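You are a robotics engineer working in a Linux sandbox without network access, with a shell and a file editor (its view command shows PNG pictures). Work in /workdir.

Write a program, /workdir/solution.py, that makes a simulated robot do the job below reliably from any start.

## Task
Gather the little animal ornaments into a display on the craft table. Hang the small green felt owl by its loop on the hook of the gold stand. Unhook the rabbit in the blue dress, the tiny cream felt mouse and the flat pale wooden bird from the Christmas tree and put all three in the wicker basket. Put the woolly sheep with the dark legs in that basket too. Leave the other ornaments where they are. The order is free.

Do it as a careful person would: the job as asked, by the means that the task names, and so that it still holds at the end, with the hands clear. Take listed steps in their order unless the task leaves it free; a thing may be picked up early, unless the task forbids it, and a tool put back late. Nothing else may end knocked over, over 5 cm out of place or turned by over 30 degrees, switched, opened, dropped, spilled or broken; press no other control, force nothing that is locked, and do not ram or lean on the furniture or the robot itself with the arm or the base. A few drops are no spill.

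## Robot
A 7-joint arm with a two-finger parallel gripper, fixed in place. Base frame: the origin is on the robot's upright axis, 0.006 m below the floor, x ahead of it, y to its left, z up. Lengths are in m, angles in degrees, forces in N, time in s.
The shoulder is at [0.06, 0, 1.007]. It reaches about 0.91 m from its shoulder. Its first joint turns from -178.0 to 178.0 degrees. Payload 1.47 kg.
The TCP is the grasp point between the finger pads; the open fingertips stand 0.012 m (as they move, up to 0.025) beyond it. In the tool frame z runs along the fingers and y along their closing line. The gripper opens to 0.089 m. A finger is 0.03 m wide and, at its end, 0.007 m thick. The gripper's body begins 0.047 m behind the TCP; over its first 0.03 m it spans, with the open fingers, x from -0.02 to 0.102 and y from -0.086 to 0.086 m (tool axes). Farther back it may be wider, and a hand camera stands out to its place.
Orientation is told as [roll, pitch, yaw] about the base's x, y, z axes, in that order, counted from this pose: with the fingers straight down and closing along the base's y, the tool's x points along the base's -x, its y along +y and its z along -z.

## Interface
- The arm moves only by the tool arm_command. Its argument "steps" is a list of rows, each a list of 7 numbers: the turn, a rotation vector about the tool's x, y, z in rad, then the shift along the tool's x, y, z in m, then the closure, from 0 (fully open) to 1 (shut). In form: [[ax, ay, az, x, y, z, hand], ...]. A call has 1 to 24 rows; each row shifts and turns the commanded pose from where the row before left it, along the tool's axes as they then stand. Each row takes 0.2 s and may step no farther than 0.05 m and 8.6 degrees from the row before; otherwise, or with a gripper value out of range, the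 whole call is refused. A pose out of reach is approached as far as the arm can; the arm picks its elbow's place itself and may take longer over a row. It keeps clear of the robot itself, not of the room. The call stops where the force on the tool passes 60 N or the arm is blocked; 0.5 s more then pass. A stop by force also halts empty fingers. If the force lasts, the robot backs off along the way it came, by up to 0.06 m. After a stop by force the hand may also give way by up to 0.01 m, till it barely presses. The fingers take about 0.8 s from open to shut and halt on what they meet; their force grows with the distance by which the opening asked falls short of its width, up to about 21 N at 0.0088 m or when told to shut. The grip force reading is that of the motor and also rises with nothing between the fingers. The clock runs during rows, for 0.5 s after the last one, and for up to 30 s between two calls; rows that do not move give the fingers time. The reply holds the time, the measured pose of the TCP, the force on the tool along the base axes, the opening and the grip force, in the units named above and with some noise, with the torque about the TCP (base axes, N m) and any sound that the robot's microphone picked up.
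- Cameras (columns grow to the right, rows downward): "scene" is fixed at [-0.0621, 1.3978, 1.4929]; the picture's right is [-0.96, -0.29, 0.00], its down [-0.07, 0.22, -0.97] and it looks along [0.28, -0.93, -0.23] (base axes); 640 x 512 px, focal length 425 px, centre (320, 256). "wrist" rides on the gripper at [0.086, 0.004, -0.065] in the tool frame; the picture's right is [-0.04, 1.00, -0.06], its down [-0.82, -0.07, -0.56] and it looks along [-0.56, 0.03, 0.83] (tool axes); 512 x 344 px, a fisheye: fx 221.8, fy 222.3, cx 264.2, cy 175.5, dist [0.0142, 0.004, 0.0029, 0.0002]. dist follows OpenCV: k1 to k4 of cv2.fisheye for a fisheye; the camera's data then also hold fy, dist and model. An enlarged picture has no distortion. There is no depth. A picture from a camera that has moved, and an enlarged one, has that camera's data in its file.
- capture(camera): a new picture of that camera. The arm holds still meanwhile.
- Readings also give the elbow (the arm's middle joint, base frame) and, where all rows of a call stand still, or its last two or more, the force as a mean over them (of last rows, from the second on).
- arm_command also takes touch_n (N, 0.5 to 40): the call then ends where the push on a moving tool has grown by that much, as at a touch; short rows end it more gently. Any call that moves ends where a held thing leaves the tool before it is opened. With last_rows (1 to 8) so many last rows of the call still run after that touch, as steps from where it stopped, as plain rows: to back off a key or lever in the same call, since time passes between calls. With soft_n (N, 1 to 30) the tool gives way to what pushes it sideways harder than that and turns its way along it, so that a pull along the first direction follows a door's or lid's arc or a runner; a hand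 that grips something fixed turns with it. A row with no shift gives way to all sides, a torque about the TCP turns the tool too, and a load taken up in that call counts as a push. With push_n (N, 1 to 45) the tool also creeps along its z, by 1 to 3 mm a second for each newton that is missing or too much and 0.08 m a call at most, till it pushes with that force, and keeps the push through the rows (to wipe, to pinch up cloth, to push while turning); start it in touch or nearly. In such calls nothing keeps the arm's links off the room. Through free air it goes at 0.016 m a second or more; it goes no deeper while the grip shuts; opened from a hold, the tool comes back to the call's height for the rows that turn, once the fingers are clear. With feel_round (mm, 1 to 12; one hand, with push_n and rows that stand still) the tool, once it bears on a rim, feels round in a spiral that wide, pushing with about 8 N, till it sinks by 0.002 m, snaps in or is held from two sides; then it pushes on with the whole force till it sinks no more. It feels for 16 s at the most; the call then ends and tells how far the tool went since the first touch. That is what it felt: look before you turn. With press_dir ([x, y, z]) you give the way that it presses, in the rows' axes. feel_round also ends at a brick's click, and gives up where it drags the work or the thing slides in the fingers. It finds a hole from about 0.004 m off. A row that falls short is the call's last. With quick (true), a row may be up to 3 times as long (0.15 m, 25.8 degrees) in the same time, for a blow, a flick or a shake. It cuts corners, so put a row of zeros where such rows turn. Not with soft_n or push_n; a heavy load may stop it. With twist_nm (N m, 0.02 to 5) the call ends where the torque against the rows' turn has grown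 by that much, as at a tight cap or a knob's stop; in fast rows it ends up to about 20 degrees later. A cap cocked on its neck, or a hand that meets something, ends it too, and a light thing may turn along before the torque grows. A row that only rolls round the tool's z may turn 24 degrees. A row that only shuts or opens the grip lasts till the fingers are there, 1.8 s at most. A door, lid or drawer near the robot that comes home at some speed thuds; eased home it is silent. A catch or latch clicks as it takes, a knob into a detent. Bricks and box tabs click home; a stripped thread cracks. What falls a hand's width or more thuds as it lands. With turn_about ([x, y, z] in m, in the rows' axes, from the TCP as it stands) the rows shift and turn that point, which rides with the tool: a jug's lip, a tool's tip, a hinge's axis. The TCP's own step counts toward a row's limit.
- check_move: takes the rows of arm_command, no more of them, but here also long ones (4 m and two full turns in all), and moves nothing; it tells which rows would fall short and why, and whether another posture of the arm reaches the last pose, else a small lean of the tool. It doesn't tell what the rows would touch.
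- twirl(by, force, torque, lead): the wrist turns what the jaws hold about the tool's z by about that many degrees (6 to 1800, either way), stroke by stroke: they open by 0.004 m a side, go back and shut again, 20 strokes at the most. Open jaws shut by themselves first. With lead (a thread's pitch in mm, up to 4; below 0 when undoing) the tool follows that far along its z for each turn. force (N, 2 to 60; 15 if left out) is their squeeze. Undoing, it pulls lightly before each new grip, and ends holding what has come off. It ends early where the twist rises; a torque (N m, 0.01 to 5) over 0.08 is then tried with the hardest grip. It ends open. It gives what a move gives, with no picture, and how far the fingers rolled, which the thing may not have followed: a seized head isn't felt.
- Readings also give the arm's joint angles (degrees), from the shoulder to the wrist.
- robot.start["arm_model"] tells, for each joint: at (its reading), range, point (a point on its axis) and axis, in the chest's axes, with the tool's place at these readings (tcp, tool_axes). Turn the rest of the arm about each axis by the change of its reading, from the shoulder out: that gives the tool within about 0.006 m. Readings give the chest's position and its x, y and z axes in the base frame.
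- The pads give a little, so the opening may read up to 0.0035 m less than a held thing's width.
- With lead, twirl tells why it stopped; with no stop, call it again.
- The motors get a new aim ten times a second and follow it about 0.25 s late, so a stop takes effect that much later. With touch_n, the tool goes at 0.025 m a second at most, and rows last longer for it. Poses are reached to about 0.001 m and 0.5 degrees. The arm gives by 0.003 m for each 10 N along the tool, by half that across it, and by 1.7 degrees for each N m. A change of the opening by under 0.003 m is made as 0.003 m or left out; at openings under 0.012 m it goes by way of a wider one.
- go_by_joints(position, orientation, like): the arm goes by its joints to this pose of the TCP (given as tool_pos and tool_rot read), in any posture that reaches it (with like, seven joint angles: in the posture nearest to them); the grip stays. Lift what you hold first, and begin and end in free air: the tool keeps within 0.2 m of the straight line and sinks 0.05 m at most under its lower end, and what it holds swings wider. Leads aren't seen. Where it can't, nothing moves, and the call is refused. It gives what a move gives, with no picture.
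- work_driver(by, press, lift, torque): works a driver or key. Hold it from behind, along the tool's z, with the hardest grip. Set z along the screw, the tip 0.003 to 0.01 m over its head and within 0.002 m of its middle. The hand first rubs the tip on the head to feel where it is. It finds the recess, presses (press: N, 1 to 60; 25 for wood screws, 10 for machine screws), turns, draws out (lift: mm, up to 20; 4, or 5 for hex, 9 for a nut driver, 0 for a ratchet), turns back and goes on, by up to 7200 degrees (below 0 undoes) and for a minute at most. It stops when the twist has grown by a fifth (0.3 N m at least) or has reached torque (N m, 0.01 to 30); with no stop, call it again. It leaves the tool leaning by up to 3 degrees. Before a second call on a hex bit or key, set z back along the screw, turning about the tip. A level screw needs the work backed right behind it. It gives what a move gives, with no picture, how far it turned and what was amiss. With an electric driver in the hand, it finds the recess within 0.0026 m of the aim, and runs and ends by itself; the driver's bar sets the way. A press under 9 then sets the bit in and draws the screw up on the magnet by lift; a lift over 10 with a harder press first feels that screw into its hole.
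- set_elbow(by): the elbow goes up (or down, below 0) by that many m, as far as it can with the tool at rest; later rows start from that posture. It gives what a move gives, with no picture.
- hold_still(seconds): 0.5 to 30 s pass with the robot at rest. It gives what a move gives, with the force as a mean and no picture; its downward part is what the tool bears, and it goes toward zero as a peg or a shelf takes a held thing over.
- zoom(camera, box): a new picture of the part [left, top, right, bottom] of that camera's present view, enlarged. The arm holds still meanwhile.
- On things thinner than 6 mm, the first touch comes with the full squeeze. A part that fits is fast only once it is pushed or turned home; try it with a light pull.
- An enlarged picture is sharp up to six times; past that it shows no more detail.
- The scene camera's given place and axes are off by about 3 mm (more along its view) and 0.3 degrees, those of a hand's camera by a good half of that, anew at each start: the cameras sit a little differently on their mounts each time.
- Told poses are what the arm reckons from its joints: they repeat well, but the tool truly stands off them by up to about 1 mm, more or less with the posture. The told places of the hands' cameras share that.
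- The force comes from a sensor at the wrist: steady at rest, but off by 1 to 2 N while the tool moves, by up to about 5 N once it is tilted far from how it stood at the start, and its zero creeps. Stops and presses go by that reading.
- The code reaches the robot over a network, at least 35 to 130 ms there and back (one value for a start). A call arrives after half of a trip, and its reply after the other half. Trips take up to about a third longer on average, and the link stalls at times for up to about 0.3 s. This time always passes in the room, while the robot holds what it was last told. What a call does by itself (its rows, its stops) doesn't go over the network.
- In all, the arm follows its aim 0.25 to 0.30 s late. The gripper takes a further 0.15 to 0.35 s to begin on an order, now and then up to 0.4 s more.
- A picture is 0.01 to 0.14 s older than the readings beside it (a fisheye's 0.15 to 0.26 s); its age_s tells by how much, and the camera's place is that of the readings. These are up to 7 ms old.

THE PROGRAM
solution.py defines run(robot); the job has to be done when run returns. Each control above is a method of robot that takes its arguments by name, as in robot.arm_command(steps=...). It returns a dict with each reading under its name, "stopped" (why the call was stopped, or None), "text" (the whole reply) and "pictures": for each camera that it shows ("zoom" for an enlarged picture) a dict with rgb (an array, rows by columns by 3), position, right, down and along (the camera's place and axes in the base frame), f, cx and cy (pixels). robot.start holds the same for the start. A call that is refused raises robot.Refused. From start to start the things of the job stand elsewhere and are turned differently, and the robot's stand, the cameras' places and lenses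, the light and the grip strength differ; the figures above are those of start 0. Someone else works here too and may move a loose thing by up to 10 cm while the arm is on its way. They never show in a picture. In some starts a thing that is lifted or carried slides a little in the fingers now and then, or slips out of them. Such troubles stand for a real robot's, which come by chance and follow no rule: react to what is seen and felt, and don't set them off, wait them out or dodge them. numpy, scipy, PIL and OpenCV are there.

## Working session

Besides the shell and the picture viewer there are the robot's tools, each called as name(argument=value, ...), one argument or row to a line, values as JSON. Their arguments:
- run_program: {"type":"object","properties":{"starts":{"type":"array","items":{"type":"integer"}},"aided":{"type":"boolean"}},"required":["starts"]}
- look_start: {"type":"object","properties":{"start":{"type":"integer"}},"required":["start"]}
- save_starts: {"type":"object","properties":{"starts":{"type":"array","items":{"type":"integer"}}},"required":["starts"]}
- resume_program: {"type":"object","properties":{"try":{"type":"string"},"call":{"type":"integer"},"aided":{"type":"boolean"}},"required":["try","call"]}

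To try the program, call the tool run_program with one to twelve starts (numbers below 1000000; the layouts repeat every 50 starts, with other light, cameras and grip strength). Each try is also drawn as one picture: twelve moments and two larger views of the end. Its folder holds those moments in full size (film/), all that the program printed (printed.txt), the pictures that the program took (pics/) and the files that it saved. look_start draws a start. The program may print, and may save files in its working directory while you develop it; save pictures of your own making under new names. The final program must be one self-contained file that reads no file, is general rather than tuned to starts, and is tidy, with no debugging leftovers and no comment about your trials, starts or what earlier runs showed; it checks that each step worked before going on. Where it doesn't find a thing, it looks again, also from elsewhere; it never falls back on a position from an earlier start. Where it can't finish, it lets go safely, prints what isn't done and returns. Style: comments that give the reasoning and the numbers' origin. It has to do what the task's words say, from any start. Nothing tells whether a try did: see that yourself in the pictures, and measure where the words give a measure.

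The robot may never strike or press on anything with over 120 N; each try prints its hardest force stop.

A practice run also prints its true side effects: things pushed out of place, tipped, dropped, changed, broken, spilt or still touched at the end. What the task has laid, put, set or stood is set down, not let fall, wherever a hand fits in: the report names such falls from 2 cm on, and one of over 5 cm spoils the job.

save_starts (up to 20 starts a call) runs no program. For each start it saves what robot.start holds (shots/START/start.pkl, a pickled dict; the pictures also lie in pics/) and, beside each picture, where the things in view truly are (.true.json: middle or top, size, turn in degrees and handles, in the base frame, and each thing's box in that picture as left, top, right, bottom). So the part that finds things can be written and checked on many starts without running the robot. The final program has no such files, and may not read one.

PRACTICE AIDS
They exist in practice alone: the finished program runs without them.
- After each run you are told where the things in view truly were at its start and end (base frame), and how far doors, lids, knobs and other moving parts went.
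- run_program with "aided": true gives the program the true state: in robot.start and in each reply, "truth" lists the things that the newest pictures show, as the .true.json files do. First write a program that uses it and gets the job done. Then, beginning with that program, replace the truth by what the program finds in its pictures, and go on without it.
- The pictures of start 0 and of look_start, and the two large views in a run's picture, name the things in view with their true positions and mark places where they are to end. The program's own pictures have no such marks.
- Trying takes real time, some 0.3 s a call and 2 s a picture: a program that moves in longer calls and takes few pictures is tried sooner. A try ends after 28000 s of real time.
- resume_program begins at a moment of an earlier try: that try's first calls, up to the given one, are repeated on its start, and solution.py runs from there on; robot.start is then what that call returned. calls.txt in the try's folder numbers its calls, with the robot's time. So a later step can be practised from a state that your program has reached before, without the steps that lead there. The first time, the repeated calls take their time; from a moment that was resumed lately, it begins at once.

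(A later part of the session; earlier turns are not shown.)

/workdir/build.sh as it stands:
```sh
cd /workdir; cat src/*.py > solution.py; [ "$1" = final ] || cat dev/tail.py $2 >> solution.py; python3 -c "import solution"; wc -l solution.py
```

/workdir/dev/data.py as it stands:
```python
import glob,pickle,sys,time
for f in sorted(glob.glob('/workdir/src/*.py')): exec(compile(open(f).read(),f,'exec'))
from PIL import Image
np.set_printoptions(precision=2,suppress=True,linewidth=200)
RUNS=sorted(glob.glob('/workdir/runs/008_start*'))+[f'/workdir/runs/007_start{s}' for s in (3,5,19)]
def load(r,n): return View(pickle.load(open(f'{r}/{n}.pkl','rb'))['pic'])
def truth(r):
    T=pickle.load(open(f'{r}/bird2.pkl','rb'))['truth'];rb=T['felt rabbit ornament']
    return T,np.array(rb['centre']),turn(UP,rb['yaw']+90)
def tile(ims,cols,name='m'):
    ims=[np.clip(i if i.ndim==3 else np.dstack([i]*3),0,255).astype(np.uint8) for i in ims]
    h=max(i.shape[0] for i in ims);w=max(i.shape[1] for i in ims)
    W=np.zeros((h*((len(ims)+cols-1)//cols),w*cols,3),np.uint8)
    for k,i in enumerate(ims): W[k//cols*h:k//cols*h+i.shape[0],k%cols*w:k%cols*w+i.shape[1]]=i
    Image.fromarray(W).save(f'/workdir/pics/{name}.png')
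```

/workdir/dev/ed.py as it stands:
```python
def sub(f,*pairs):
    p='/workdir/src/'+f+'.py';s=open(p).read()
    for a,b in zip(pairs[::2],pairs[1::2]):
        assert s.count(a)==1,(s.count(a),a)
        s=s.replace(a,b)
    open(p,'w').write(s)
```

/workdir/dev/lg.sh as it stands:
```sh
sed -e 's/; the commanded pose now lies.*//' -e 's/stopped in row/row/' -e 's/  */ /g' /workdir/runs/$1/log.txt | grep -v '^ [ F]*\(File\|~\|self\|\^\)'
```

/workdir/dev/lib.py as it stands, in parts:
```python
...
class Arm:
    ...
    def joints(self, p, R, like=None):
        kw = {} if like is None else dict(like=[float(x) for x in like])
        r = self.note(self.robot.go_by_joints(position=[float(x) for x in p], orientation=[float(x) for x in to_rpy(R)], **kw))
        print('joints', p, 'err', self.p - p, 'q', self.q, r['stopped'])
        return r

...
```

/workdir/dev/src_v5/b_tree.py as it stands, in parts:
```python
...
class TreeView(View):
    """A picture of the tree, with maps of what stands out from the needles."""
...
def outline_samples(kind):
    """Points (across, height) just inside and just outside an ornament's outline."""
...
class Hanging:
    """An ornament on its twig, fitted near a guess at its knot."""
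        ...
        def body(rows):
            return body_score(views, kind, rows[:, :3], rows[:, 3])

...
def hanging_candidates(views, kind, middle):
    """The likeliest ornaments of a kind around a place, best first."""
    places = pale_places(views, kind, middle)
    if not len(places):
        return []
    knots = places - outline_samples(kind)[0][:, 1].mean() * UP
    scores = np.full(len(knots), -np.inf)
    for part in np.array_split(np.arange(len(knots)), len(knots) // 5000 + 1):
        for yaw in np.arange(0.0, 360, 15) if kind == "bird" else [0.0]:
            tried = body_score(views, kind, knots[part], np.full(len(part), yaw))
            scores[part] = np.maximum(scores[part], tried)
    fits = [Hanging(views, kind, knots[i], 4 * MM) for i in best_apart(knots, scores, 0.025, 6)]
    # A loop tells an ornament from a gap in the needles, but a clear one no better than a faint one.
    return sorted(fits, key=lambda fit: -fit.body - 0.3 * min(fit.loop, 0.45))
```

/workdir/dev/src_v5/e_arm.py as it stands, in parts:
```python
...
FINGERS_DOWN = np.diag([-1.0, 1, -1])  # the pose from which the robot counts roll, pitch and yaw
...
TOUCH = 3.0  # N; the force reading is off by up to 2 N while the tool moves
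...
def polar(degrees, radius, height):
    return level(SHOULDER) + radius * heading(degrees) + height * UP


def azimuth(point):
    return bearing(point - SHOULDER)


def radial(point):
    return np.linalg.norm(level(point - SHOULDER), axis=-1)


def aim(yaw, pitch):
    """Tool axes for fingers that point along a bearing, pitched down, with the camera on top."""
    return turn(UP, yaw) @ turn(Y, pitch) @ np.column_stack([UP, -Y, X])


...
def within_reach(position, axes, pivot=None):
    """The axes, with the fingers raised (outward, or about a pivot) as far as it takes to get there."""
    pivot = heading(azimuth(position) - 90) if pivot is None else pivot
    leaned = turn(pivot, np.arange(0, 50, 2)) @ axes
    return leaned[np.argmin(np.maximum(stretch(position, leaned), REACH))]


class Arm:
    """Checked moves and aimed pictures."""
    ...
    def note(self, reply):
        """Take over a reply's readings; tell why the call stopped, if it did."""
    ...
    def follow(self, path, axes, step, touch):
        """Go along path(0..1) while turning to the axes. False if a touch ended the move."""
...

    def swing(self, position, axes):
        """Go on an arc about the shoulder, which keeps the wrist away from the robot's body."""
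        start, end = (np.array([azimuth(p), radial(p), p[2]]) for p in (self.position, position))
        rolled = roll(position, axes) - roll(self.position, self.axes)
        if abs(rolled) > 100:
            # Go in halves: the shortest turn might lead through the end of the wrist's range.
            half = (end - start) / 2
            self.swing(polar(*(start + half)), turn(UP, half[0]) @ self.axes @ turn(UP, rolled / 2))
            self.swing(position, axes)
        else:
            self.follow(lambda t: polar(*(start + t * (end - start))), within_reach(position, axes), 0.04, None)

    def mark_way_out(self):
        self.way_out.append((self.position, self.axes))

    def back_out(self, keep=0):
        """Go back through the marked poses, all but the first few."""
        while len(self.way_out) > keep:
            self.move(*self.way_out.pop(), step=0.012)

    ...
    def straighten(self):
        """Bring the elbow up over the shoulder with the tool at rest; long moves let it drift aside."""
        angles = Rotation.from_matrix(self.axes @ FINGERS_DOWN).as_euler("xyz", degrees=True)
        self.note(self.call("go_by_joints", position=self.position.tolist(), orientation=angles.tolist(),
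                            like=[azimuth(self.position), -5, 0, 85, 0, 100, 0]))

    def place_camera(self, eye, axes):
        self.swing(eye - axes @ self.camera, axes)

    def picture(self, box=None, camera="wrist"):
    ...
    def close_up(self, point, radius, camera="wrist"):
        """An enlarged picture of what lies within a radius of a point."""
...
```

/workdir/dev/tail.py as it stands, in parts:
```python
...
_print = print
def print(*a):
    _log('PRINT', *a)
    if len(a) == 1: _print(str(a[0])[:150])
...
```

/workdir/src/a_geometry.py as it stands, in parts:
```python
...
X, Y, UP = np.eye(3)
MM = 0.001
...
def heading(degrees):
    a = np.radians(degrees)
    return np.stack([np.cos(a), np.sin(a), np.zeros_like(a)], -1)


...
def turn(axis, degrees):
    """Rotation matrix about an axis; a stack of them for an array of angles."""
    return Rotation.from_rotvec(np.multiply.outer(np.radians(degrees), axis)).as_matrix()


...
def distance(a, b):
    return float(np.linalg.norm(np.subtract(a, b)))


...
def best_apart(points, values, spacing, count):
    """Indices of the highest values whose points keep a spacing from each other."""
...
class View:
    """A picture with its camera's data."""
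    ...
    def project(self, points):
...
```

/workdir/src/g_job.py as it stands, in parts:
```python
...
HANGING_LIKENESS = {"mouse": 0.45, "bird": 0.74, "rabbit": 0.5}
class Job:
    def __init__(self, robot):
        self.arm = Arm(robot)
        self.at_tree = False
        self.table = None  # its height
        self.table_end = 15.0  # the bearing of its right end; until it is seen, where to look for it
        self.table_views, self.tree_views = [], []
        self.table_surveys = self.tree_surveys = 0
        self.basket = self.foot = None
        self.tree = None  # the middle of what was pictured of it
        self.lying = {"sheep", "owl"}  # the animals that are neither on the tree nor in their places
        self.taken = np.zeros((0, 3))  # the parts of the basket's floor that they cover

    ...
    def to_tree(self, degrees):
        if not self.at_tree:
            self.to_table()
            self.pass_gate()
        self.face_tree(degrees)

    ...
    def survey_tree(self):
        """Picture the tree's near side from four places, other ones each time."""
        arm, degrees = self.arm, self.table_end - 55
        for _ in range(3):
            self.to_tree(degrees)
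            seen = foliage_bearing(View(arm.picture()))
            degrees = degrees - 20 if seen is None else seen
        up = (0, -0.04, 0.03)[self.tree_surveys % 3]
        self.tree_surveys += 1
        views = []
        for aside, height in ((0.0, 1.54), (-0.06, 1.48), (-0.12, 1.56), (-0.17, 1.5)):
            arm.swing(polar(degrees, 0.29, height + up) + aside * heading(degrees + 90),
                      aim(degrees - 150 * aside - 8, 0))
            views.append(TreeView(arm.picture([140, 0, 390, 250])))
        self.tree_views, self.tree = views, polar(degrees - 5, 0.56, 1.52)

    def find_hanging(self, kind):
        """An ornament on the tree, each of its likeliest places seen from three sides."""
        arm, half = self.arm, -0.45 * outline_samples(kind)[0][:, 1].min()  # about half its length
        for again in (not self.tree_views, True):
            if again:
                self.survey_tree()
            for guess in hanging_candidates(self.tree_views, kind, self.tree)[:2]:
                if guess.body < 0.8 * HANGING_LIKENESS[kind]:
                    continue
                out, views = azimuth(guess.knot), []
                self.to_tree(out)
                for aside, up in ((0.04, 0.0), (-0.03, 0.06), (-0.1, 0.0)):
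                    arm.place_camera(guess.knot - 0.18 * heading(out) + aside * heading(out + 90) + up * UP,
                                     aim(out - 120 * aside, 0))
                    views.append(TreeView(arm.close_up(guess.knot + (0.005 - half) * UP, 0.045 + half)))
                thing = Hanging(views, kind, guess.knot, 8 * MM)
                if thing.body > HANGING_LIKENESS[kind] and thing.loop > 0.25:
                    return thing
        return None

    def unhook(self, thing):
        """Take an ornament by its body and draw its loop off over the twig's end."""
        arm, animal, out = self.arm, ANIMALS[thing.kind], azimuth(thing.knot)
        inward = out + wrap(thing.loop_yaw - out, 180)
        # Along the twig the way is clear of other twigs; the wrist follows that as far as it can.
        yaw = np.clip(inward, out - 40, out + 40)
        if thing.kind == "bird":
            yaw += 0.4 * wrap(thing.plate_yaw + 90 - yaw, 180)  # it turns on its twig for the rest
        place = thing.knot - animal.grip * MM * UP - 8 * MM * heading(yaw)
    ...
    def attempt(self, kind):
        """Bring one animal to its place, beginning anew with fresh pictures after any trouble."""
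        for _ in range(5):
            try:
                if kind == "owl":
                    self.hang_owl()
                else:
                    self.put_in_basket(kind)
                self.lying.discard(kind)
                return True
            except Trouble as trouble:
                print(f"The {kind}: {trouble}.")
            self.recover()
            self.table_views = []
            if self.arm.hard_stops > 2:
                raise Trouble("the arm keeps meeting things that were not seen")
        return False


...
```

View /workdir/pics/m.png

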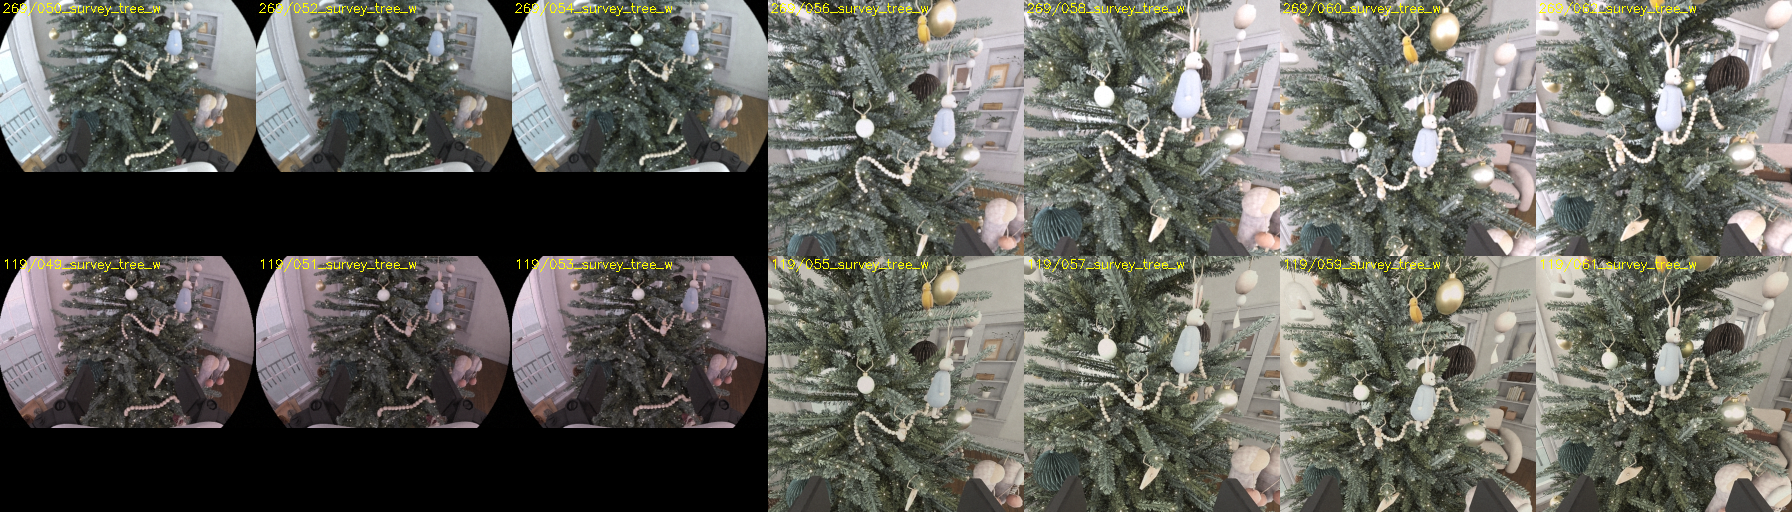

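```bash
cd /workdir/dev && cat > t_frame.py <<'E'
from data import *
import re
np.set_printoptions(precision=2)
D=[];S={}
for r in sorted(glob.glob('/workdir/runs/03[1567]_*')+glob.glob('/workdir/runs/02[5-9]_*')):
    L=open(r+'/log.txt').read()
    K={k:np.array(p.split(),float) for k,p in re.findall(r'FIT Hanging  kind=(\w+) knot=\[(.*?)\]',L)}
    for k,p,b,l in re.findall(r'FIT Hanging \w+/4 kind=(\w+) knot=\[(.*?)\].*body=(\S+) loop=(\S+)',L):
        if k in K: S.setdefault((k,distance(K[k],np.array(p.split(),float))<0.02),[]).append((float(b),float(l)))
    for k,b,l in re.findall(r'FIT Hanging  kind=(\w+) .*body=(\S+) loop=(\S+)',L): S.setdefault((k,'close'),[]).append((float(b),float(l)))
    fs=sorted(glob.glob(r+'/*survey_tree_w.pkl'))
    if len(K)<3 or len(fs)<7: continue
    d=pickle.load(open(fs[3],'rb'));v=View(d['pic']);A=Rotation.from_euler('xyz',d['rot'],degrees=True).as_matrix()@FINGERS_DOWN
    D.append((K,azimuth(np.array(d['p'])),v,A.T@(v.eye-d['p']),A.T@v.axes))
for k in sorted(S,key=str): print(k,len(S[k]),np.min(S[k],0),np.median(S[k],0),np.max(S[k],0))
for k in 'bird','mouse','rabbit':
    a=np.array([(radial(K[k]),azimuth(K[k])-deg,K[k][2]) for K,deg,*_ in D]);print(k,a.min(0),a.max(0))
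def test(poses,closer=0):
  for aside,height,pitch in poses:
    out=[]
    for k,dz in (('bird',-0.03),('rabbit',0.0)):
        uv=[]
        for K,deg,v,c,R in D:
            A=aim(deg-150*aside-8,pitch);v.eye=polar(deg,0.29+closer,height)+aside*heading(deg+90)+A@c;v.axes=A@R
            uv.append(v.project(K[k]+dz*UP)/v.size)
        out+=[k,np.min(uv,0),np.max(uv,0)]
    print(aside,height,pitch,*out)
  print()
test(((0.0, 1.54,0), (-0.06, 1.48,0), (-0.12, 1.56,0), (-0.17, 1.5,0)))
for c in 0,0.025: test(((0.0, 1.51,8), (-0.06, 1.46,0), (-0.12, 1.52,10), (-0.17, 1.48,3)),c)
E
python3 t_frame.py
```

```text
('bird', 'close') 62 [0.54 0.59] [0.91 0.87] [0.98 0.96]
('bird', False) 55 [0.58 0.29] [0.64 0.62] [0.71 0.89]
('bird', True) 67 [0.71 0.26] [0.81 0.45] [0.99 0.62]
('mouse', 'close') 61 [0.51 0.42] [0.64 0.76] [0.8  0.86]
('mouse', False) 61 [0.26 0.05] [0.45 0.16] [0.53 0.83]
('mouse', True) 61 [0.49 0.3 ] [0.71 0.55] [0.81 0.83]
('rabbit', 'close') 83 [-0.05  0.2 ] [0.65 0.66] [0.76 0.86]
('rabbit', False) 23 [0.31 0.04] [0.48 0.54] [0.61 0.78]
('rabbit', True) 133 [0.33 0.15] [0.7  0.51] [0.77 0.81]
bird [  0.44 -13.36   1.38] [ 0.56 -0.14  1.4 ]
mouse [  0.47 -10.05   1.51] [0.58 1.47 1.53]
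rabbit [  0.52 -29.96   1.42] [ 0.64 -6.8   1.65]
0.0 1.54 0 bird [0.38 0.75] [0.67 0.95] rabbit [0.49 0.16] [0.81 0.82]
-0.06 1.48 0 bird [0.35 0.69] [0.64 0.87] rabbit [ 0.48 -0.06] [0.85 0.77]
-0.12 1.56 0 bird [0.32 0.78] [0.58 0.98] rabbit [0.45 0.22] [0.77 0.92]
-0.17 1.5 0 bird [0.3  0.69] [0.55 0.88] rabbit [0.44 0.02] [0.78 0.85]

0.0 1.51 8 bird [0.39 0.65] [0.67 0.85] rabbit [ 0.51 -0.11] [0.87 0.72]
-0.06 1.46 0 bird [0.35 0.65] [0.64 0.84] rabbit [ 0.48 -0.15] [0.87 0.74]
-0.12 1.52 10 bird [0.32 0.64] [0.59 0.84] rabbit [ 0.46 -0.12] [0.81 0.79]
-0.17 1.48 3 bird [0.3  0.64] [0.55 0.83] rabbit [ 0.44 -0.14] [0.8  0.79]

0.0 1.51 8 bird [0.39 0.68] [0.69 0.89] rabbit [ 0.53 -0.12] [0.92 0.74]
-0.06 1.46 0 bird [0.34 0.68] [0.65 0.88] rabbit [ 0.49 -0.19] [0.9  0.76]
-0.12 1.52 10 bird [0.31 0.67] [0.58 0.88] rabbit [ 0.45 -0.13] [0.83 0.83]
-0.17 1.48 3 bird [0.28 0.66] [0.54 0.85] rabbit [ 0.42 -0.17] [0.81 0.82]
```

```bash
cd /workdir/dev && sed -i '/^test(((0.0, 1.54/d; s/^for c in 0,0.025.*/for c in 0,0.025: test(((0.0, 1.52,3), (-0.06, 1.48,0), (-0.12, 1.53,5), (-0.17, 1.49,0)),c)/' t_frame.py && python3 t_frame.py | tail -10; python3 - <<'E'
from ed import *
sub('e_arm','''    def swing(self, position, axes):
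        """Go on an arc about the shoulder, which keeps the wrist away from the robot's body."""
''','''    def swing(self, position, axes, step=0.04, touch=None):
        """Go on an arc about the shoulder, which keeps the wrist away from the robot's body."""
''','''            self.swing(polar(*(start + half)), turn(UP, half[0]) @ self.axes @ turn(UP, rolled / 2))
            self.swing(position, axes)
        else:
            self.follow(lambda t: polar(*(start + t * (end - start))), within_reach(position, axes), 0.04, None)
''','''            halfway = polar(*(start + half)), turn(UP, half[0]) @ self.axes @ turn(UP, rolled / 2)
            return self.swing(*halfway, step, touch) and self.swing(position, axes, step, touch)
        return self.follow(lambda t: polar(*(start + t * (end - start))), within_reach(position, axes), step, touch)
''','''    def place_camera(self, eye, axes):
        self.swing(eye - axes @ self.camera, axes)
''','''    def place_camera(self, eye, axes, step=0.04, touch=None):
        return self.swing(eye - axes @ self.camera, axes, step, touch)
''')
sub('b_tree','''    return sorted(fits, key=lambda fit: -fit.body - 0.3 * min(fit.loop, 0.45))''',
'''    merits = [fit.body + 0.3 * min(fit.loop, 0.45) for fit in fits]
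    return [fits[i] for i in best_apart(np.array([fit.knot for fit in fits]), merits, 0.02, 2)]''',
'"""The likeliest ornaments of a kind around a place, best first."""','"""The two likeliest ornaments of a kind around a place, best first."""')
s=open('/workdir/src/g_job.py').read()
a,b=s.index('    def find_hanging'),s.index('    def unhook')
s=s[:a]+'''    def look_at_hanging(self, guess):
        """An ornament on the tree, seen closely from three sides."""
        arm, out, views = self.arm, azimuth(guess.knot), []
        half = -0.45 * outline_samples(guess.kind)[0][:, 1].min()  # about half its length
        self.to_tree(out)
        for aside, up in ((0.04, 0.0), (-0.03, 0.06), (-0.1, 0.0)):
            eye = guess.knot - 0.18 * heading(out) + aside * heading(out + 90) + up * UP
            arm.mark_way_out()
            # A wrong guess may lie deep in the tree, with twigs in the way.
            if not arm.place_camera(eye, aim(out - 120 * aside, 0), step=8 * MM, touch=TOUCH):
                arm.back_out()
                return None
            views.append(TreeView(arm.close_up(guess.knot + (0.005 - half) * UP, 0.045 + half)))
        arm.way_out.clear()
        thing = Hanging(views, guess.kind, guess.knot, 8 * MM)
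        return thing if thing.body > HANGING_LIKENESS[thing.kind] and thing.loop > 0.25 else None

    def find_hanging(self, kind):
        """Look closely at an ornament's likeliest places on the tree; if that fails, again after a new survey."""
        for again in (not self.tree_views, True):
            if again:
                self.survey_tree()
            for guess in hanging_candidates(self.tree_views, kind, self.tree):
                thing = guess.body > 0.8 * HANGING_LIKENESS[kind] and self.look_at_hanging(guess)
                if thing:
                    return thing
        return None

'''+s[b:]
open('/workdir/src/g_job.py','w').write(s)
sub('g_job','''        for aside, height in ((0.0, 1.54), (-0.06, 1.48), (-0.12, 1.56), (-0.17, 1.5)):
''','''        # The hand turns as it moves, so that all four pictures frame the same part of the tree.
        for aside, height, pitch in ((0.0, 1.52, 3), (-0.06, 1.48, 0), (-0.12, 1.53, 5), (-0.17, 1.49, 0)):
''','aim(degrees - 150 * aside - 8, 0))','aim(degrees - 150 * aside - 8, pitch))',
'''            self.table_views = []
''','''            self.table_views, self.tree_views = [], []
''')
E
cd ..; sh build.sh; grep -n "tree_views" src/g_job.py
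```

```text
0.0 1.52 3 bird [0.38 0.7 ] [0.67 0.9 ] rabbit [0.5  0.04] [0.82 0.77]
-0.06 1.48 0 bird [0.35 0.69] [0.64 0.87] rabbit [ 0.48 -0.06] [0.85 0.77]
-0.12 1.53 5 bird [0.32 0.7 ] [0.58 0.9 ] rabbit [0.45 0.04] [0.8  0.84]
-0.17 1.49 0 bird [0.3  0.68] [0.55 0.87] rabbit [ 0.44 -0.02] [0.79 0.83]

0.0 1.52 3 bird [0.39 0.73] [0.68 0.94] rabbit [0.51 0.03] [0.86 0.79]
-0.06 1.48 0 bird [0.34 0.71] [0.64 0.92] rabbit [ 0.48 -0.09] [0.88 0.8 ]
-0.12 1.53 5 bird [0.31 0.72] [0.58 0.94] rabbit [0.45 0.03] [0.81 0.88]
-0.17 1.49 0 bird [0.28 0.7 ] [0.54 0.89] rabbit [ 0.42 -0.04] [0.8  0.86]

1564 solution.py
19:        self.table_views, self.tree_views = [], []
286:        self.tree_views, self.tree = views, polar(degrees - 5, 0.56, 1.52)
307:        for again in (not self.tree_views, True):
310:            for guess in hanging_candidates(self.tree_views, kind, self.tree):
424:            self.table_views, self.tree_views = [], []
```

```bash
cd /workdir && cat > dev/forces.py <<'E'
import glob,re,sys,numpy as np
M={}
for r in sorted(glob.glob('/workdir/runs/'+sys.argv[1])):
    for l in open(r+'/log.txt'):
        m=re.match(r'\d+ (\w+):\d+ t\d+ \[.*?\] \[.*?\] \[(.*?)\]',l)
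        if m: M.setdefault(m[1],[]).append((round(float(np.linalg.norm(np.array(m[2].split(),float))),1),r[-12:].replace('_start','/')))
for k,v in M.items():
    if max(v)[0]>3: print(k,sorted(v)[-3:])
E
python3 dev/forces.py '03[567]_*'
```

```text
to_table [(4.8, '035/221'), (4.9, '035/201'), (5.9, '036/226')]
pick_up [(2.5, '036/214'), (3.0, '035/220'), (4.4, '035/209')]
take [(10.9, '035/220'), (15.2, '035/201'), (15.5, '035/201')]
lay_in_basket [(2.5, '037/262'), (2.8, '037/261'), (3.6, '037/269')]
pass_gate [(5.6, '036/226'), (5.8, '036/226'), (5.9, '036/226')]
face_tree [(6.7, '035/201'), (6.7, '035/201'), (7.0, '035/201')]
survey_tree [(6.3, '035/201'), (6.4, '035/201'), (6.4, '035/201')]
find_hanging [(31.9, '037/269'), (33.2, '037/269'), (34.1, '037/269')]
unhook [(8.9, '035/201'), (9.0, '035/201'), (9.4, '035/201')]
draw [(8.9, '035/201'), (9.0, '035/201'), (13.3, '035/204')]
look_at_stand [(3.6, '036/226'), (3.7, '036/226'), (3.7, '036/226')]
hang_owl [(5.8, '036/226'), (5.9, '036/226'), (6.0, '036/226')]
approach [(2.9, '037/267'), (3.1, '037/267'), (3.1, '037/267')]
thread [(2.8, '037/267'), (2.9, '037/267'), (3.2, '037/267')]
release [(3.1, '037/267'), (3.1, '037/267'), (3.5, '037/267')]
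```

run_program(
  starts=[269,319,325,307,302,310,308,303,312,324],
)

```text
start 269: the program ran to its end; ended at 443 s after 258 calls; force stops 0; side effects: none; picture: runs/038_start269/film.png
truly, at the start (base frame, m): felt owl ornament middle [0.334, 0.381, 0.778], turned 46.0 degrees; display stand hook top [0.444, 0.563, 1.067], turned -120.0 degrees; wooden bird ornament middle [0.476, -0.156, 1.396], turned -45.0 degrees; wicker basket middle [0.019, 0.642, 0.812], turned 55.0 degrees; felt rabbit ornament middle [0.535, -0.218, 1.595], turned -45.0 degrees; felt mouse ornament middle [0.512, -0.139, 1.522], turned -45.0 degrees; felt sheep ornament middle [0.27, 0.275, 0.777], turned 48.0 degrees; large lace bow middle [0.386, -0.259, 1.131], turned -45.0 degrees; teal paper honeycomb ball middle [0.638, 0.065, 1.308], turned -45.0 degrees; large ribbon bow middle [0.41, -0.338, 1.244], turned -45.0 degrees; pink paper honeycomb drop middle [0.447, -0.33, 1.069], turned -45.0 degrees; bauble middle [0.648, 0.227, 1.048], turned -45.0 degrees
truly, at the end (base frame, m): felt owl ornament middle [0.453, 0.558, 1.027], turned 171.0 degrees; display stand hook top [0.444, 0.563, 1.067], turned -120.0 degrees; wooden bird ornament middle [0.088, 0.704, 0.78], turned -105.0 degrees; wicker basket middle [0.02, 0.643, 0.812], turned 55.0 degrees; felt rabbit ornament middle [0.007, 0.628, 0.809], turned 0.0 degrees; felt mouse ornament middle [0.01, 0.67, 0.785], turned 49.0 degrees; felt sheep ornament middle [0.003, 0.635, 0.785], turned 68.0 degrees
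truly, parts that move: green fold-out ornament cover turns from 0 (shut) to 355 (open) degrees: -0 at the start, -0 to -0 on the way, -0 at the end; brown fold-out ornament cover turns from 0 (shut) to 355 (open) degrees: 354.8 at the start, 354.8 to 354.8 on the way, 354.8 at the end
All five animals are in their places.

start 319: the program ran to its end; ended at 441 s after 258 calls; force stops 0; side effects: none; picture: runs/038_start319/film.png
truly, at the start (base frame, m): felt owl ornament middle [0.333, 0.38, 0.778], turned 49.0 degrees; display stand hook top [0.444, 0.563, 1.067], turned -120.0 degrees; wooden bird ornament middle [0.476, -0.156, 1.396], turned -45.0 degrees; wicker basket middle [0.019, 0.642, 0.812], turned 55.0 degrees; felt rabbit ornament middle [0.535, -0.218, 1.595], turned -45.0 degrees; felt mouse ornament middle [0.512, -0.139, 1.522], turned -45.0 degrees; felt sheep ornament middle [0.269, 0.275, 0.777], turned 48.0 degrees; large lace bow middle [0.386, -0.259, 1.131], turned -45.0 degrees; teal paper honeycomb ball middle [0.638, 0.065, 1.308], turned -45.0 degrees; large ribbon bow middle [0.41, -0.338, 1.244], turned -45.0 degrees; pink paper honeycomb drop middle [0.447, -0.33, 1.069], turned -45.0 degrees; bauble middle [0.648, 0.227, 1.048], turned -45.0 degrees
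truly, at the end (base frame, m): felt owl ornament middle [0.435, 0.568, 1.028], turned -180.0 degrees; display stand hook top [0.444, 0.563, 1.067], turned -120.0 degrees; wooden bird ornament middle [0.001, 0.57, 0.781], turned 82.0 degrees; wicker basket middle [0.019, 0.643, 0.812], turned 55.0 degrees; felt rabbit ornament middle [0.033, 0.65, 0.809], turned 155.0 degrees; felt mouse ornament middle [-0.014, 0.648, 0.785], turned -138.0 degrees; felt sheep ornament middle [0.019, 0.661, 0.785], turned 43.0 degrees
truly, parts that move: green fold-out ornament cover turns from 0 (shut) to 355 (open) degrees: -0 at the start, -0 to -0 on the way, -0 at the end; brown fold-out ornament cover turns from 0 (shut) to 355 (open) degrees: 354.8 at the start, 354.8 to 354.8 on the way, 354.8 at the end
All five animals are in their places.

start 325: the program ran to its end; ended at 426 s after 260 calls; force stops 0; side effects: none; picture: runs/038_start325/film.png
truly, at the start (base frame, m): felt owl ornament middle [0.367, 0.421, 0.783], turned 47.0 degrees; display stand hook top [0.484, 0.604, 1.072], turned -121.0 degrees; wicker basket middle [0.033, 0.644, 0.818], turned -44.0 degrees; felt rabbit ornament middle [0.56, -0.179, 1.6], turned -46.0 degrees; felt sheep ornament middle [0.296, 0.313, 0.783], turned 55.0 degrees; large lace bow middle [0.411, -0.219, 1.137], turned -46.0 degrees; large ribbon bow middle [0.433, -0.298, 1.249], turned -46.0 degrees; teal paper honeycomb ball middle [0.667, 0.101, 1.313], turned -46.0 degrees; pink paper honeycomb drop middle [0.471, -0.291, 1.074], turned -46.0 degrees; knitted skate ornament middle [0.497, -0.347, 1.335], turned -46.0 degrees
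truly, at the end (base frame, m): felt owl ornament middle [0.476, 0.609, 1.033], turned -180.0 degrees; display stand hook top [0.484, 0.604, 1.072], turned -121.0 degrees; wooden bird ornament middle [0.004, 0.719, 0.786], turned -62.0 degrees; wicker basket middle [0.033, 0.645, 0.818], turned -44.0 degrees; felt rabbit ornament middle [0.041, 0.634, 0.812], turned 50.0 degrees; felt mouse ornament middle [0.035, 0.693, 0.79], turned -58.0 degrees; felt sheep ornament middle [0.049, 0.642, 0.79], turned -39.0 degrees
truly, parts that move: brown fold-out ornament cover turns from 0 (shut) to 355 (open) degrees: 354.8 at the start, 354.8 to 354.8 on the way, 354.8 at the end; green fold-out ornament cover turns from 0 (shut) to 355 (open) degrees: -0 at the start, -0 to -0 on the way, -0 at the end
All five animals are in their places.

start 307: the program ran to its end; ended at 449 s after 257 calls; force stops 0; side effects: none; picture: runs/038_start307/film.png
truly, at the start (base frame, m): felt owl ornament middle [0.389, 0.324, 0.778], turned 45.0 degrees; display stand hook top [0.494, 0.484, 1.067], turned -126.0 degrees; wicker basket middle [0.197, 0.449, 0.813], turned -47.0 degrees; felt rabbit ornament middle [0.58, -0.28, 1.594], turned -45.0 degrees; felt mouse ornament middle [0.557, -0.201, 1.522], turned -45.0 degrees; felt sheep ornament middle [0.32, 0.216, 0.777], turned 47.0 degrees; large lace bow middle [0.431, -0.32, 1.131], turned -45.0 degrees; teal paper honeycomb ball middle [0.686, 0.001, 1.307], turned -45.0 degrees; large ribbon bow middle [0.453, -0.399, 1.243], turned -45.0 degrees; pink paper honeycomb drop middle [0.491, -0.392, 1.068], turned -45.0 degrees
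truly, at the end (base frame, m): felt owl ornament middle [0.484, 0.492, 1.028], turned 163.0 degrees; display stand hook top [0.494, 0.484, 1.067], turned -126.0 degrees; wooden bird ornament middle [0.138, 0.509, 0.804], turned -8.0 degrees; wicker basket middle [0.197, 0.449, 0.813], turned -47.0 degrees; felt rabbit ornament middle [0.2, 0.432, 0.795], turned 32.0 degrees; felt mouse ornament middle [0.248, 0.436, 0.785], turned 106.0 degrees; felt sheep ornament middle [0.218, 0.478, 0.785], turned 139.0 degrees; ornament display stand middle [0.525, 0.462, 0.919], turned -126.0 degrees; bauble middle [0.698, 0.163, 1.048], turned -45.0 degrees; small green fold-out paper ornament middle [0.204, 0.703, 0.765], turned -64.0 degrees; bauble middle [0.696, 0.214, 0.788], turned -45.0 degrees
truly, parts that move: green fold-out ornament cover turns from 0 (shut) to 355 (open) degrees: -0 at the start, -0 to -0 on the way, -0 at the end; brown fold-out ornament cover turns from 0 (shut) to 355 (open) degrees: 354.8 at the start, 354.8 to 354.8 on the way, 354.8 at the end
On the way back: the arm fell short of a pose.
On the way back: the arm fell short of a pose.
On the way back: the arm fell short of a pose.
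Stopped: the arm could not get back over the table.
All five animals are in their places.

start 302: the program ran to its end; ended at 444 s after 255 calls; force stops 0; side effects: none; picture: runs/038_start302/film.png
truly, at the start (base frame, m): felt owl ornament middle [0.394, 0.322, 0.782], turned 46.0 degrees; display stand hook top [0.502, 0.495, 1.071], turned -152.0 degrees; wooden bird ornament middle [0.532, -0.219, 1.399], turned -45.0 degrees; wicker basket middle [0.162, 0.462, 0.817], turned -10.0 degrees; felt rabbit ornament middle [0.591, -0.28, 1.598], turned -45.0 degrees; felt mouse ornament middle [0.568, -0.202, 1.526], turned -45.0 degrees; felt sheep ornament middle [0.327, 0.213, 0.781], turned 48.0 degrees; large lace bow middle [0.442, -0.322, 1.135], turned -45.0 degrees; teal paper honeycomb ball middle [0.695, 0.002, 1.311], turned -45.0 degrees; large ribbon bow middle [0.465, -0.401, 1.247], turned -45.0 degrees; pink paper honeycomb drop middle [0.503, -0.393, 1.072], turned -45.0 degrees
truly, at the end (base frame, m): felt owl ornament middle [0.495, 0.507, 1.032], turned 144.0 degrees; display stand hook top [0.502, 0.495, 1.071], turned -152.0 degrees; wooden bird ornament middle [0.105, 0.515, 0.784], turned -45.0 degrees; wicker basket middle [0.163, 0.463, 0.817], turned -10.0 degrees; felt rabbit ornament middle [0.189, 0.437, 0.792], turned 65.0 degrees; felt mouse ornament middle [0.228, 0.48, 0.785], turned 154.0 degrees; felt sheep ornament middle [0.161, 0.501, 0.789], turned 176.0 degrees
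truly, parts that move: green fold-out ornament cover turns from 0 (shut) to 355 (open) degrees: -0 at the start, -0 to -0 on the way, -0 at the end
All five animals are in their places.

start 310: the program ran to its end; ended at 466 s after 262 calls; force stops 0; side effects: none; picture: runs/038_start310/film.png
truly, at the start (base frame, m): felt owl ornament middle [0.407, 0.583, 0.78], turned 52.0 degrees; display stand hook top [0.491, 0.744, 1.069], turned -114.0 degrees; wicker basket middle [0.181, 0.68, 0.816], turned -14.0 degrees; felt rabbit ornament middle [0.656, 0.003, 1.597], turned -40.0 degrees; felt mouse ornament middle [0.626, 0.079, 1.525], turned -40.0 degrees; felt sheep ornament middle [0.352, 0.474, 0.779], turned 53.0 degrees; large lace bow middle [0.511, -0.051, 1.133], turned -40.0 degrees; large ribbon bow middle [0.54, -0.128, 1.246], turned -40.0 degrees; pink paper honeycomb drop middle [0.577, -0.117, 1.071], turned -40.0 degrees; knitted skate ornament middle [0.608, -0.17, 1.332], turned -40.0 degrees; white paper honeycomb drop middle [0.569, -0.229, 1.056], turned -40.0 degrees; large bead garland middle [0.733, -0.123, 1.23]
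truly, at the end (base frame, m): felt owl ornament middle [0.482, 0.748, 1.03], turned -173.0 degrees; display stand hook top [0.491, 0.744, 1.069], turned -114.0 degrees; wooden bird ornament middle [0.266, 0.694, 0.783], turned 170.0 degrees; wicker basket middle [0.181, 0.682, 0.816], turned -13.0 degrees; felt rabbit ornament middle [0.164, 0.69, 0.796], turned -117.0 degrees; felt mouse ornament middle [0.227, 0.696, 0.788], turned 125.0 degrees; felt sheep ornament middle [0.192, 0.719, 0.787], turned 168.0 degrees
truly, parts that move: right table drawer slides from 0 (shut) to 320 (open) mm: 0 at the start, 0 to 0 on the way, 0 at the end; green fold-out ornament cover turns from 0 (shut) to 355 (open) degrees: -0 at the start, -0 to -0 on the way, -0 at the end
All five animals are in their places.

start 308: the program ran to its end; ended at 444 s after 258 calls; force stops 0; side effects: none; picture: runs/038_start308/film.png
truly, at the start (base frame, m): felt owl ornament middle [0.613, 0.079, 0.768], turned 3.0 degrees; display stand hook top [0.816, 0.112, 1.057], turned -165.0 degrees; wooden bird ornament middle [0.35, -0.41, 1.386], turned -88.0 degrees; wicker basket middle [0.503, 0.284, 0.804], turned -98.0 degrees; felt rabbit ornament middle [0.351, -0.495, 1.585], turned -88.0 degrees; felt mouse ornament middle [0.387, -0.422, 1.513], turned -88.0 degrees; felt sheep ornament middle [0.493, 0.047, 0.768], turned 7.0 degrees; large lace bow middle [0.214, -0.424, 1.122], turned -88.0 degrees; teal paper honeycomb ball middle [0.619, -0.359, 1.298], turned -88.0 degrees
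truly, at the end (base frame, m): felt owl ornament middle [0.814, 0.12, 1.018], turned 139.0 degrees; display stand hook top [0.816, 0.112, 1.057], turned -165.0 degrees; wooden bird ornament middle [0.485, 0.348, 0.771], turned -21.0 degrees; wicker basket middle [0.506, 0.285, 0.804], turned -97.0 degrees; felt rabbit ornament middle [0.49, 0.273, 0.785], turned -37.0 degrees; felt mouse ornament middle [0.521, 0.241, 0.776], turned 65.0 degrees; felt sheep ornament middle [0.54, 0.293, 0.776], turned 80.0 degrees
truly, parts that move: green fold-out ornament cover turns from 0 (shut) to 355 (open) degrees: -0 at the start, -0 to -0 on the way, -0 at the end
All five animals are in their places.

start 303: the program ran to its end; ended at 438 s after 256 calls; force stops 0; side effects: none; picture: runs/038_start303/film.png
truly, at the start (base frame, m): felt owl ornament middle [0.527, 0.017, 0.773], turned 3.0 degrees; display stand hook top [0.719, 0.054, 1.061], turned -158.0 degrees; wooden bird ornament middle [0.265, -0.476, 1.39], turned -87.0 degrees; wicker basket middle [0.461, 0.336, 0.807], turned -65.0 degrees; felt rabbit ornament middle [0.268, -0.561, 1.589], turned -87.0 degrees; felt mouse ornament middle [0.303, -0.487, 1.517], turned -87.0 degrees; felt sheep ornament middle [0.404, -0.018, 0.771], turned 5.0 degrees
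truly, at the end (base frame, m): felt owl ornament middle [0.716, 0.063, 1.022], turned 128.0 degrees; display stand hook top [0.719, 0.054, 1.061], turned -158.0 degrees; wooden bird ornament middle [0.46, 0.416, 0.775], turned -81.0 degrees; wicker basket middle [0.463, 0.338, 0.807], turned -65.0 degrees; felt rabbit ornament middle [0.476, 0.314, 0.8], turned 49.0 degrees; felt mouse ornament middle [0.503, 0.31, 0.779], turned 77.0 degrees; felt sheep ornament middle [0.492, 0.366, 0.779], turned 124.0 degrees
truly, parts that move: green fold-out ornament cover turns from 0 (shut) to 355 (open) degrees: -0 at the start, -0 to -0 on the way, -0 at the end; brown fold-out ornament cover turns from 0 (shut) to 355 (open) degrees: 354.8 at the start, 354.8 to 354.8 on the way, 354.8 at the end
All five animals are in their places.

start 312: the program ran to its end; ended at 453 s after 260 calls; force stops 0; side effects: none; picture: runs/038_start312/film.png
truly, at the start (base frame, m): felt owl ornament middle [0.508, 0.414, 0.775], turned 40.0 degrees; display stand hook top [0.63, 0.553, 1.064], turned -129.0 degrees; wicker basket middle [0.245, 0.644, 0.809], turned -39.0 degrees; felt rabbit ornament middle [0.634, -0.205, 1.592], turned -52.0 degrees; felt mouse ornament middle [0.621, -0.124, 1.52], turned -52.0 degrees; felt sheep ornament middle [0.431, 0.317, 0.774], turned 41.0 degrees; large lace bow middle [0.481, -0.228, 1.128], turned -52.0 degrees; large ribbon bow middle [0.495, -0.309, 1.241], turned -52.0 degrees; pink paper honeycomb drop middle [0.533, -0.306, 1.066], turned -52.0 degrees; knitted skate ornament middle [0.553, -0.364, 1.327], turned -52.0 degrees
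truly, at the end (base frame, m): felt owl ornament middle [0.623, 0.56, 1.025], turned 179.0 degrees; display stand hook top [0.63, 0.553, 1.064], turned -129.0 degrees; wooden bird ornament middle [0.187, 0.693, 0.802], turned -31.0 degrees; wicker basket middle [0.246, 0.646, 0.809], turned -39.0 degrees; felt rabbit ornament middle [0.251, 0.628, 0.796], turned 4.0 degrees; felt mouse ornament middle [0.245, 0.676, 0.782], turned 101.0 degrees; felt sheep ornament middle [0.277, 0.649, 0.782], turned -50.0 degrees
truly, parts that move: green fold-out ornament cover turns from 0 (shut) to 355 (open) degrees: -0 at the start, -0 to -0 on the way, -0 at the end; right table drawer slides from 0 (shut) to 320 (open) mm: 0 at the start, 0 to 0 on the way, 0 at the end; brown fold-out ornament cover turns from 0 (shut) to 355 (open) degrees: 354.8 at the start, 354.8 to 354.8 on the way, 354.8 at the end
All five animals are in their places.

start 324: the program ran to its end; ended at 520 s after 296 calls; force stops 0; side effects: none; picture: runs/038_start324/film.png
truly, at the start (base frame, m): felt owl ornament middle [0.43, 0.324, 0.779], turned 43.0 degrees; display stand hook top [0.573, 0.482, 1.068], turned -135.0 degrees; wicker basket middle [0.136, 0.615, 0.812], turned 112.0 degrees; felt rabbit ornament middle [0.579, -0.289, 1.596], turned -50.0 degrees; felt sheep ornament middle [0.358, 0.225, 0.779], turned 44.0 degrees; large lace bow middle [0.428, -0.318, 1.132], turned -50.0 degrees; teal paper honeycomb ball middle [0.706, -0.017, 1.309], turned -50.0 degrees; large ribbon bow middle [0.444, -0.399, 1.245], turned -50.0 degrees; pink paper honeycomb drop middle [0.482, -0.394, 1.07], turned -50.0 degrees
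truly, at the end (base frame, m): felt owl ornament middle [0.565, 0.491, 1.029], turned 167.0 degrees; display stand hook top [0.573, 0.482, 1.068], turned -135.0 degrees; wooden bird ornament middle [0.196, 0.565, 0.782], turned 149.0 degrees; wicker basket middle [0.136, 0.616, 0.812], turned 112.0 degrees; felt rabbit ornament middle [0.107, 0.606, 0.79], turned 177.0 degrees; felt mouse ornament middle [0.186, 0.602, 0.786], turned 108.0 degrees; felt sheep ornament middle [0.159, 0.635, 0.786], turned 119.0 degrees
truly, parts that move: green fold-out ornament cover turns from 0 (shut) to 355 (open) degrees: -0 at the start, -0 to -0 on the way, -0 at the end; brown fold-out ornament cover turns from 0 (shut) to 355 (open) degrees: 354.8 at the start, 354.8 to 354.8 on the way, 354.8 at the end
The sheep: it slipped from the fingers.
The sheep: it was not seen in the basket.
All five animals are in their places.
```

```bash
cd /workdir; sh dev/lg.sh 038_start307 | grep -v FIT | tail -25 | cut -c1-250; echo; for r in runs/03[78]_*; do grep -E "^[0-9]+ " $r/log.txt | tail -3 | head -2 | sed 's/  */ /g' | cut -d'[' -f3 | tr '\n' ' '; echo; done | paste - -
```

```text
231 pick_up:1273 t412 [0.401 0.317 0.908] [ 16 3 27 124 -2 53 93] [ 0.3 0.1 -0.2] 0.0148 27.4
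232 approach:1016 t416 [0.334 0.337 0.924] [ 25 -11 25 138 7 42 -5] [ 0.5 0.2 -0.2] 0.0148 28.0
233 straighten:801 t417 [0.334 0.338 0.925] [ -5 -17 54 138 21 44 -15] [0.2 0.1 0.1] 0.0148 27.7
234 approach:1019 t420 [0.366 0.374 1.031] [ -1 -38 55 153 167 35 -140] [-0.6 -0.2 -0.7] 0.0148 27.5
235 approach:1021 t421 [0.391 0.445 1.042] [ -19 -30 72 138 170 32 -144] [-0.5 0.2 -0.7] 0.0148 28.4
236 approach:1023 t425 [0.441 0.507 1.03 ] [ -50 -31 99 123 171 32 -142] [-0.4 -0.1 -0.8] 0.0148 28.1
239 thread:1034 t427 [0.446 0.501 1.026] [ -51 -29 100 124 168 34 -141] [ 0. -0.5 -0.9] 0.0148 27.7
240 thread:1034 t428 [0.46 0.491 1.026] [ -54 -29 100 124 166 36 -140] [-0.4 -0.3 -0.5] 0.0148 28.0
241 thread:1034 t430 [0.471 0.483 1.019] [ -56 -30 101 125 165 38 -140] [-0.2 -0.3 -0.8] 0.0148 27.7
242 thread:1034 t431 [0.48 0.475 1.018] [ -58 -30 101 125 164 39 -139] [-0.2 -0.2 -0.6] 0.0148 27.7
246 release:1052 t433 [0.474 0.479 1.013] [ -58 -30 102 126 165 40 -140] [-0.2 -0.2 -0.6] 0.0148 27.8
247 release:1054 t435 [0.475 0.479 1.013] [ -58 -30 102 126 164 40 -140] [-0.1 -0.4 -0.5] 0.0288 1.0
248 release:1054 t436 [0.475 0.479 1.013] [ -58 -30 102 126 164 40 -140] [-0.2 -0.3 -0.6] 0.0416 0.1
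249 release:1054 t438 [0.475 0.479 1.013] [ -58 -30 102 126 164 40 -140] [-0.3 -0.3 -0.7] 0.0547 0.0
250 release:1055 t440 [0.415 0.399 1.026] [ -19 -29 66 145 161 41 -140] [ 0. 0.2 -0.6] 0.0547 0.0
253 to_table:1109 t443 [0.365 0.374 1.031] [ -2 -38 55 153 167 35 -139] [-0.3 -0.3 -0.7] 0.0547 0.1
254 to_table:1109 t446 [0.334 0.339 0.924] [ 175 -39 -98 107 132 -64 -137] [0. 0.2 0.2] 0.0547 0.1
255 to_table:1114 t447 [0.328 0.343 0.957] [ 176 -45 -90 104 127 -74 -135] [ 0.4 0.2 -0.1] 0.0547 0.1 out of reach, approached as far as the arm can: row 1 (row 1: joint 1 at its end (1 is at the shoulder); short by 0.006 m and 1.0 degrees)
PRINT On the way back: the arm fell short of a pose.
256 to_table:1114 t448 [0.324 0.342 0.976] [ 175 -47 -86 103 126 -78 -134] [0.1 0.1 0.2] 0.0547 0.0 out of reach, approached as far as the arm can: row 1 (row 1: joint 1 at its end (1 is at the shoulder); short by 0.02 m and 1.0 degrees)
PRINT On the way back: the arm fell short of a pose.
257 to_table:1114 t449 [0.323 0.343 0.981] [ 176 -46 -86 102 127 -78 -135] [0.5 0. 0.1] 0.0547 0.1 out of reach, approached as far as the arm can: row 1 (row 1: joint 1 at its end (1 is at the shoulder); short by 0.031 m and 2.0 degrees)
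PRINT On the way back: the arm fell short of a pose.
PRINT Stopped: the arm could not get back over the table.
PRINT All five animals are in their places.

-40 -16 46 140 17 42 -12]  -37 -7 49 79 6 105 -5]  	-24 4 30 124 -3 43 2]  -18 -4 31 79 2 105 -2]  
 10 -14 40 138 13 43 -10]   14 -6 42 79 4 105 -3]  	 9 12 2 115 -1 43 1]   14 -4 7 80 1 105 -1]  
 34 33 37 88 -24 56 14]   25 -6 45 79 4 105 -4]  	 55 -5 -3 132 0 42 0]   57 -4 5 79 0 104 0]  
 24 19 26 105 -11 48 7]   25 -4 31 78 2 105 -1]  	-18 -3 25 131 3 42 -2]  -15 -4 30 78 2 105 -2]  
 21 1 27 127 -1 42 1]   25 -5 30 79 3 105 -2]  	 37 -4 21 132 2 42 -2]   41 -5 26 79 2 105 -2]  
 1 4 2 121 0 45 0]   6 -4 8 79 1 104 0]  	 33 21 27 102 -12 50 8]   33 -5 32 79 3 105 -2]  
 59 -5 -1 133 -1 42 0]   61 -4 7 79 1 105 -1]  	 49 -4 2 131 0 43 0]   52 -4 9 79 0 105 -1]  
-36 -13 42 139 14 42 -10]  -31 -6 45 79 4 105 -4]  	 176 -45 -90 104 127 -74 -135]   175 -47 -86 103 126 -78 -134]  
 12 10 -1 116 0 43 0]   17 -4 5 79 0 105 0]  	 32 36 40 86 -28 58 16]   20 -5 50 78 4 106 -3]  
 30 16 18 108 -7 47 5]   32 -5 24 79 2 104 -2]  	 54 -4 4 131 0 42 0]   57 -4 11 78 1 105 -1]  
 21 -2 25 129 1 42 -1]   26 -4 29 78 2 105 -2]  	 50 5 8 121 -1 44 1]   54 -4 14 79 1 105 -1]  
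```

```bash
cd /workdir; for r in runs/03[5678]_*; do grep -E "^[0-9]+ " $r/log.txt | grep -A2 -E "approach|hang_owl" | head -3 | sed 's/  */ /g' | cut -d'[' -f3 | awk '{printf "%s,%s,%s,%s | ", $1,$2,$3,$5}'; echo; done | paste - - ; cat > dev/x11.py <<'E'

def _run(robot):
    arm = Arm(robot); arm.closure = 1.0
    def show(t): _print(t, arm.joints.round())
    show('0')
    r = robot.set_elbow(by=0.1); arm.note(r); show('up'); _print(r['text'][:200])
    arm.straighten(); show('straighten')
    for i in range(2):
        r = robot.set_elbow(by=0.1); arm.note(r); show('up'); _print(r['stopped'])
    r = robot.set_elbow(by=-0.03); arm.note(r); show('down')
    r = robot.set_elbow(by=0.1); arm.note(r); show('up')
E
sh build.sh dev dev/x11.py; sed -n 230,234p runs/038_start307/calls.txt | cut -c1-100
```

```text
14,-4,37,3 | 37,-3,14,1 | 70,6,-19,0 | 	26,25,27,-16 | 23,-5,37,3 | 58,-4,5,0 | 
27,9,36,-7 | 59,7,2,0 | 61,14,0,0 | 	23,12,29,-8 | 2,16,52,-18 | 46,18,4,0 | 
-16,-2,22,0 | 4,-2,2,-1 | 2,7,4,0 | 	15,11,39,-10 | 92,12,-43,12 | 91,21,-45,-6 | 
18,5,33,-4 | 49,4,2,-1 | 52,14,-1,0 | 	-14,1,25,-1 | -14,1,25,-1 | 42,12,-34,-3 | 
79,87,-111,82 | 75,97,-119,90 | 74,98,-120,91 | 	-56,-35,98,49 | -56,-35,98,48 | -56,-35,98,48 | 
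14,3,38,-3 | 29,2,22,-2 | 76,16,-27,-2 | 	13,10,42,-10 | 52,7,2,0 | 54,16,-1,-1 | 
-27,14,32,-11 | -34,16,40,-14 | 11,19,-9,-2 | 	19,-9,27,6 | -10,-14,55,17 | 84,6,-39,-2 | 
15,-2,36,2 | 38,-2,13,0 | 71,9,-20,-1 | 	-10,5,14,-2 | 0,5,4,0 | -4,12,8,1 | 
11,-1,35,1 | 11,-1,35,1 | 94,13,-52,-5 | 	35,14,24,-7 | 29,5,29,-3 | 54,4,3,0 | 
-16,-7,20,3 | 3,-7,1,0 | 6,4,-2,0 | 	47,27,12,-6 | 39,20,20,-9 | 18,26,45,-23 | 
17,2,31,-2 | 39,2,9,-1 | 55,12,-7,-1 | 	25,10,30,-7 | 8,13,48,-14 | -6,38,73,13 | 
-9,-12,16,5 | -44,-18,50,20 | 48,3,-42,-1 | 	-20,3,25,-2 | -7,3,13,-1 | 25,12,-21,-2 | 
25,-12,26,8 | -4,-18,53,21 | 86,3,-36,-1 | 	-13,12,25,-8 | -30,15,43,-15 | 16,19,-6,-1 | 
74,70,4,-4 | 74,52,2,-2 | 73,47,3,-2 | 	18,5,33,-4 | 19,-6,33,5 | 50,-5,2,0 | 
28,18,21,-8 | 5,24,48,-23 | 68,24,-25,-4 | 	-20,-4,27,3 | -4,-3,11,1 | 26,7,-19,-1 | 
14,1,33,-1 | 14,1,33,-1 | 95,16,-52,-5 | 	22,4,36,-3 | 23,-5,35,5 | 48,-4,10,1 | 
-23,5,26,-3 | -2,4,6,-1 | 9,12,-6,-1 | 	30,21,31,-14 | 18,25,46,-23 | 76,24,-24,-5 | 
23,4,35,-3 | 24,-6,34,5 | 55,-5,3,0 | 	18,-4,33,3 | 50,-4,1,0 | 50,6,1,0 | 
-5,-10,12,3 | -43,-15,49,17 | 67,9,-63,-4 | 	25,-11,25,7 | -5,-17,54,21 | -1,-38,55,167 | 
-13,11,25,-7 | -30,14,43,-14 | 13,19,-2,0 | 	60,43,2,-1 | 53,30,12,-8 | 32,36,40,-27 | 
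28,16,19,-7 | 3,22,48,-21 | 65,22,-21,-3 | 	29,4,30,-3 | 29,-4,30,3 | 50,-4,8,1 | 
13,-2,32,2 | 36,-2,10,1 | 65,8,-20,-1 | 	20,16,40,-12 | 12,7,47,-8 | 55,5,3,-1 | 
1575 solution.py
230 410.2 s arm_command
231 412.3 s arm_command
232 415.9 s arm_command
233 417.3 s go_by_joints
234 420.2 s arm_command
```

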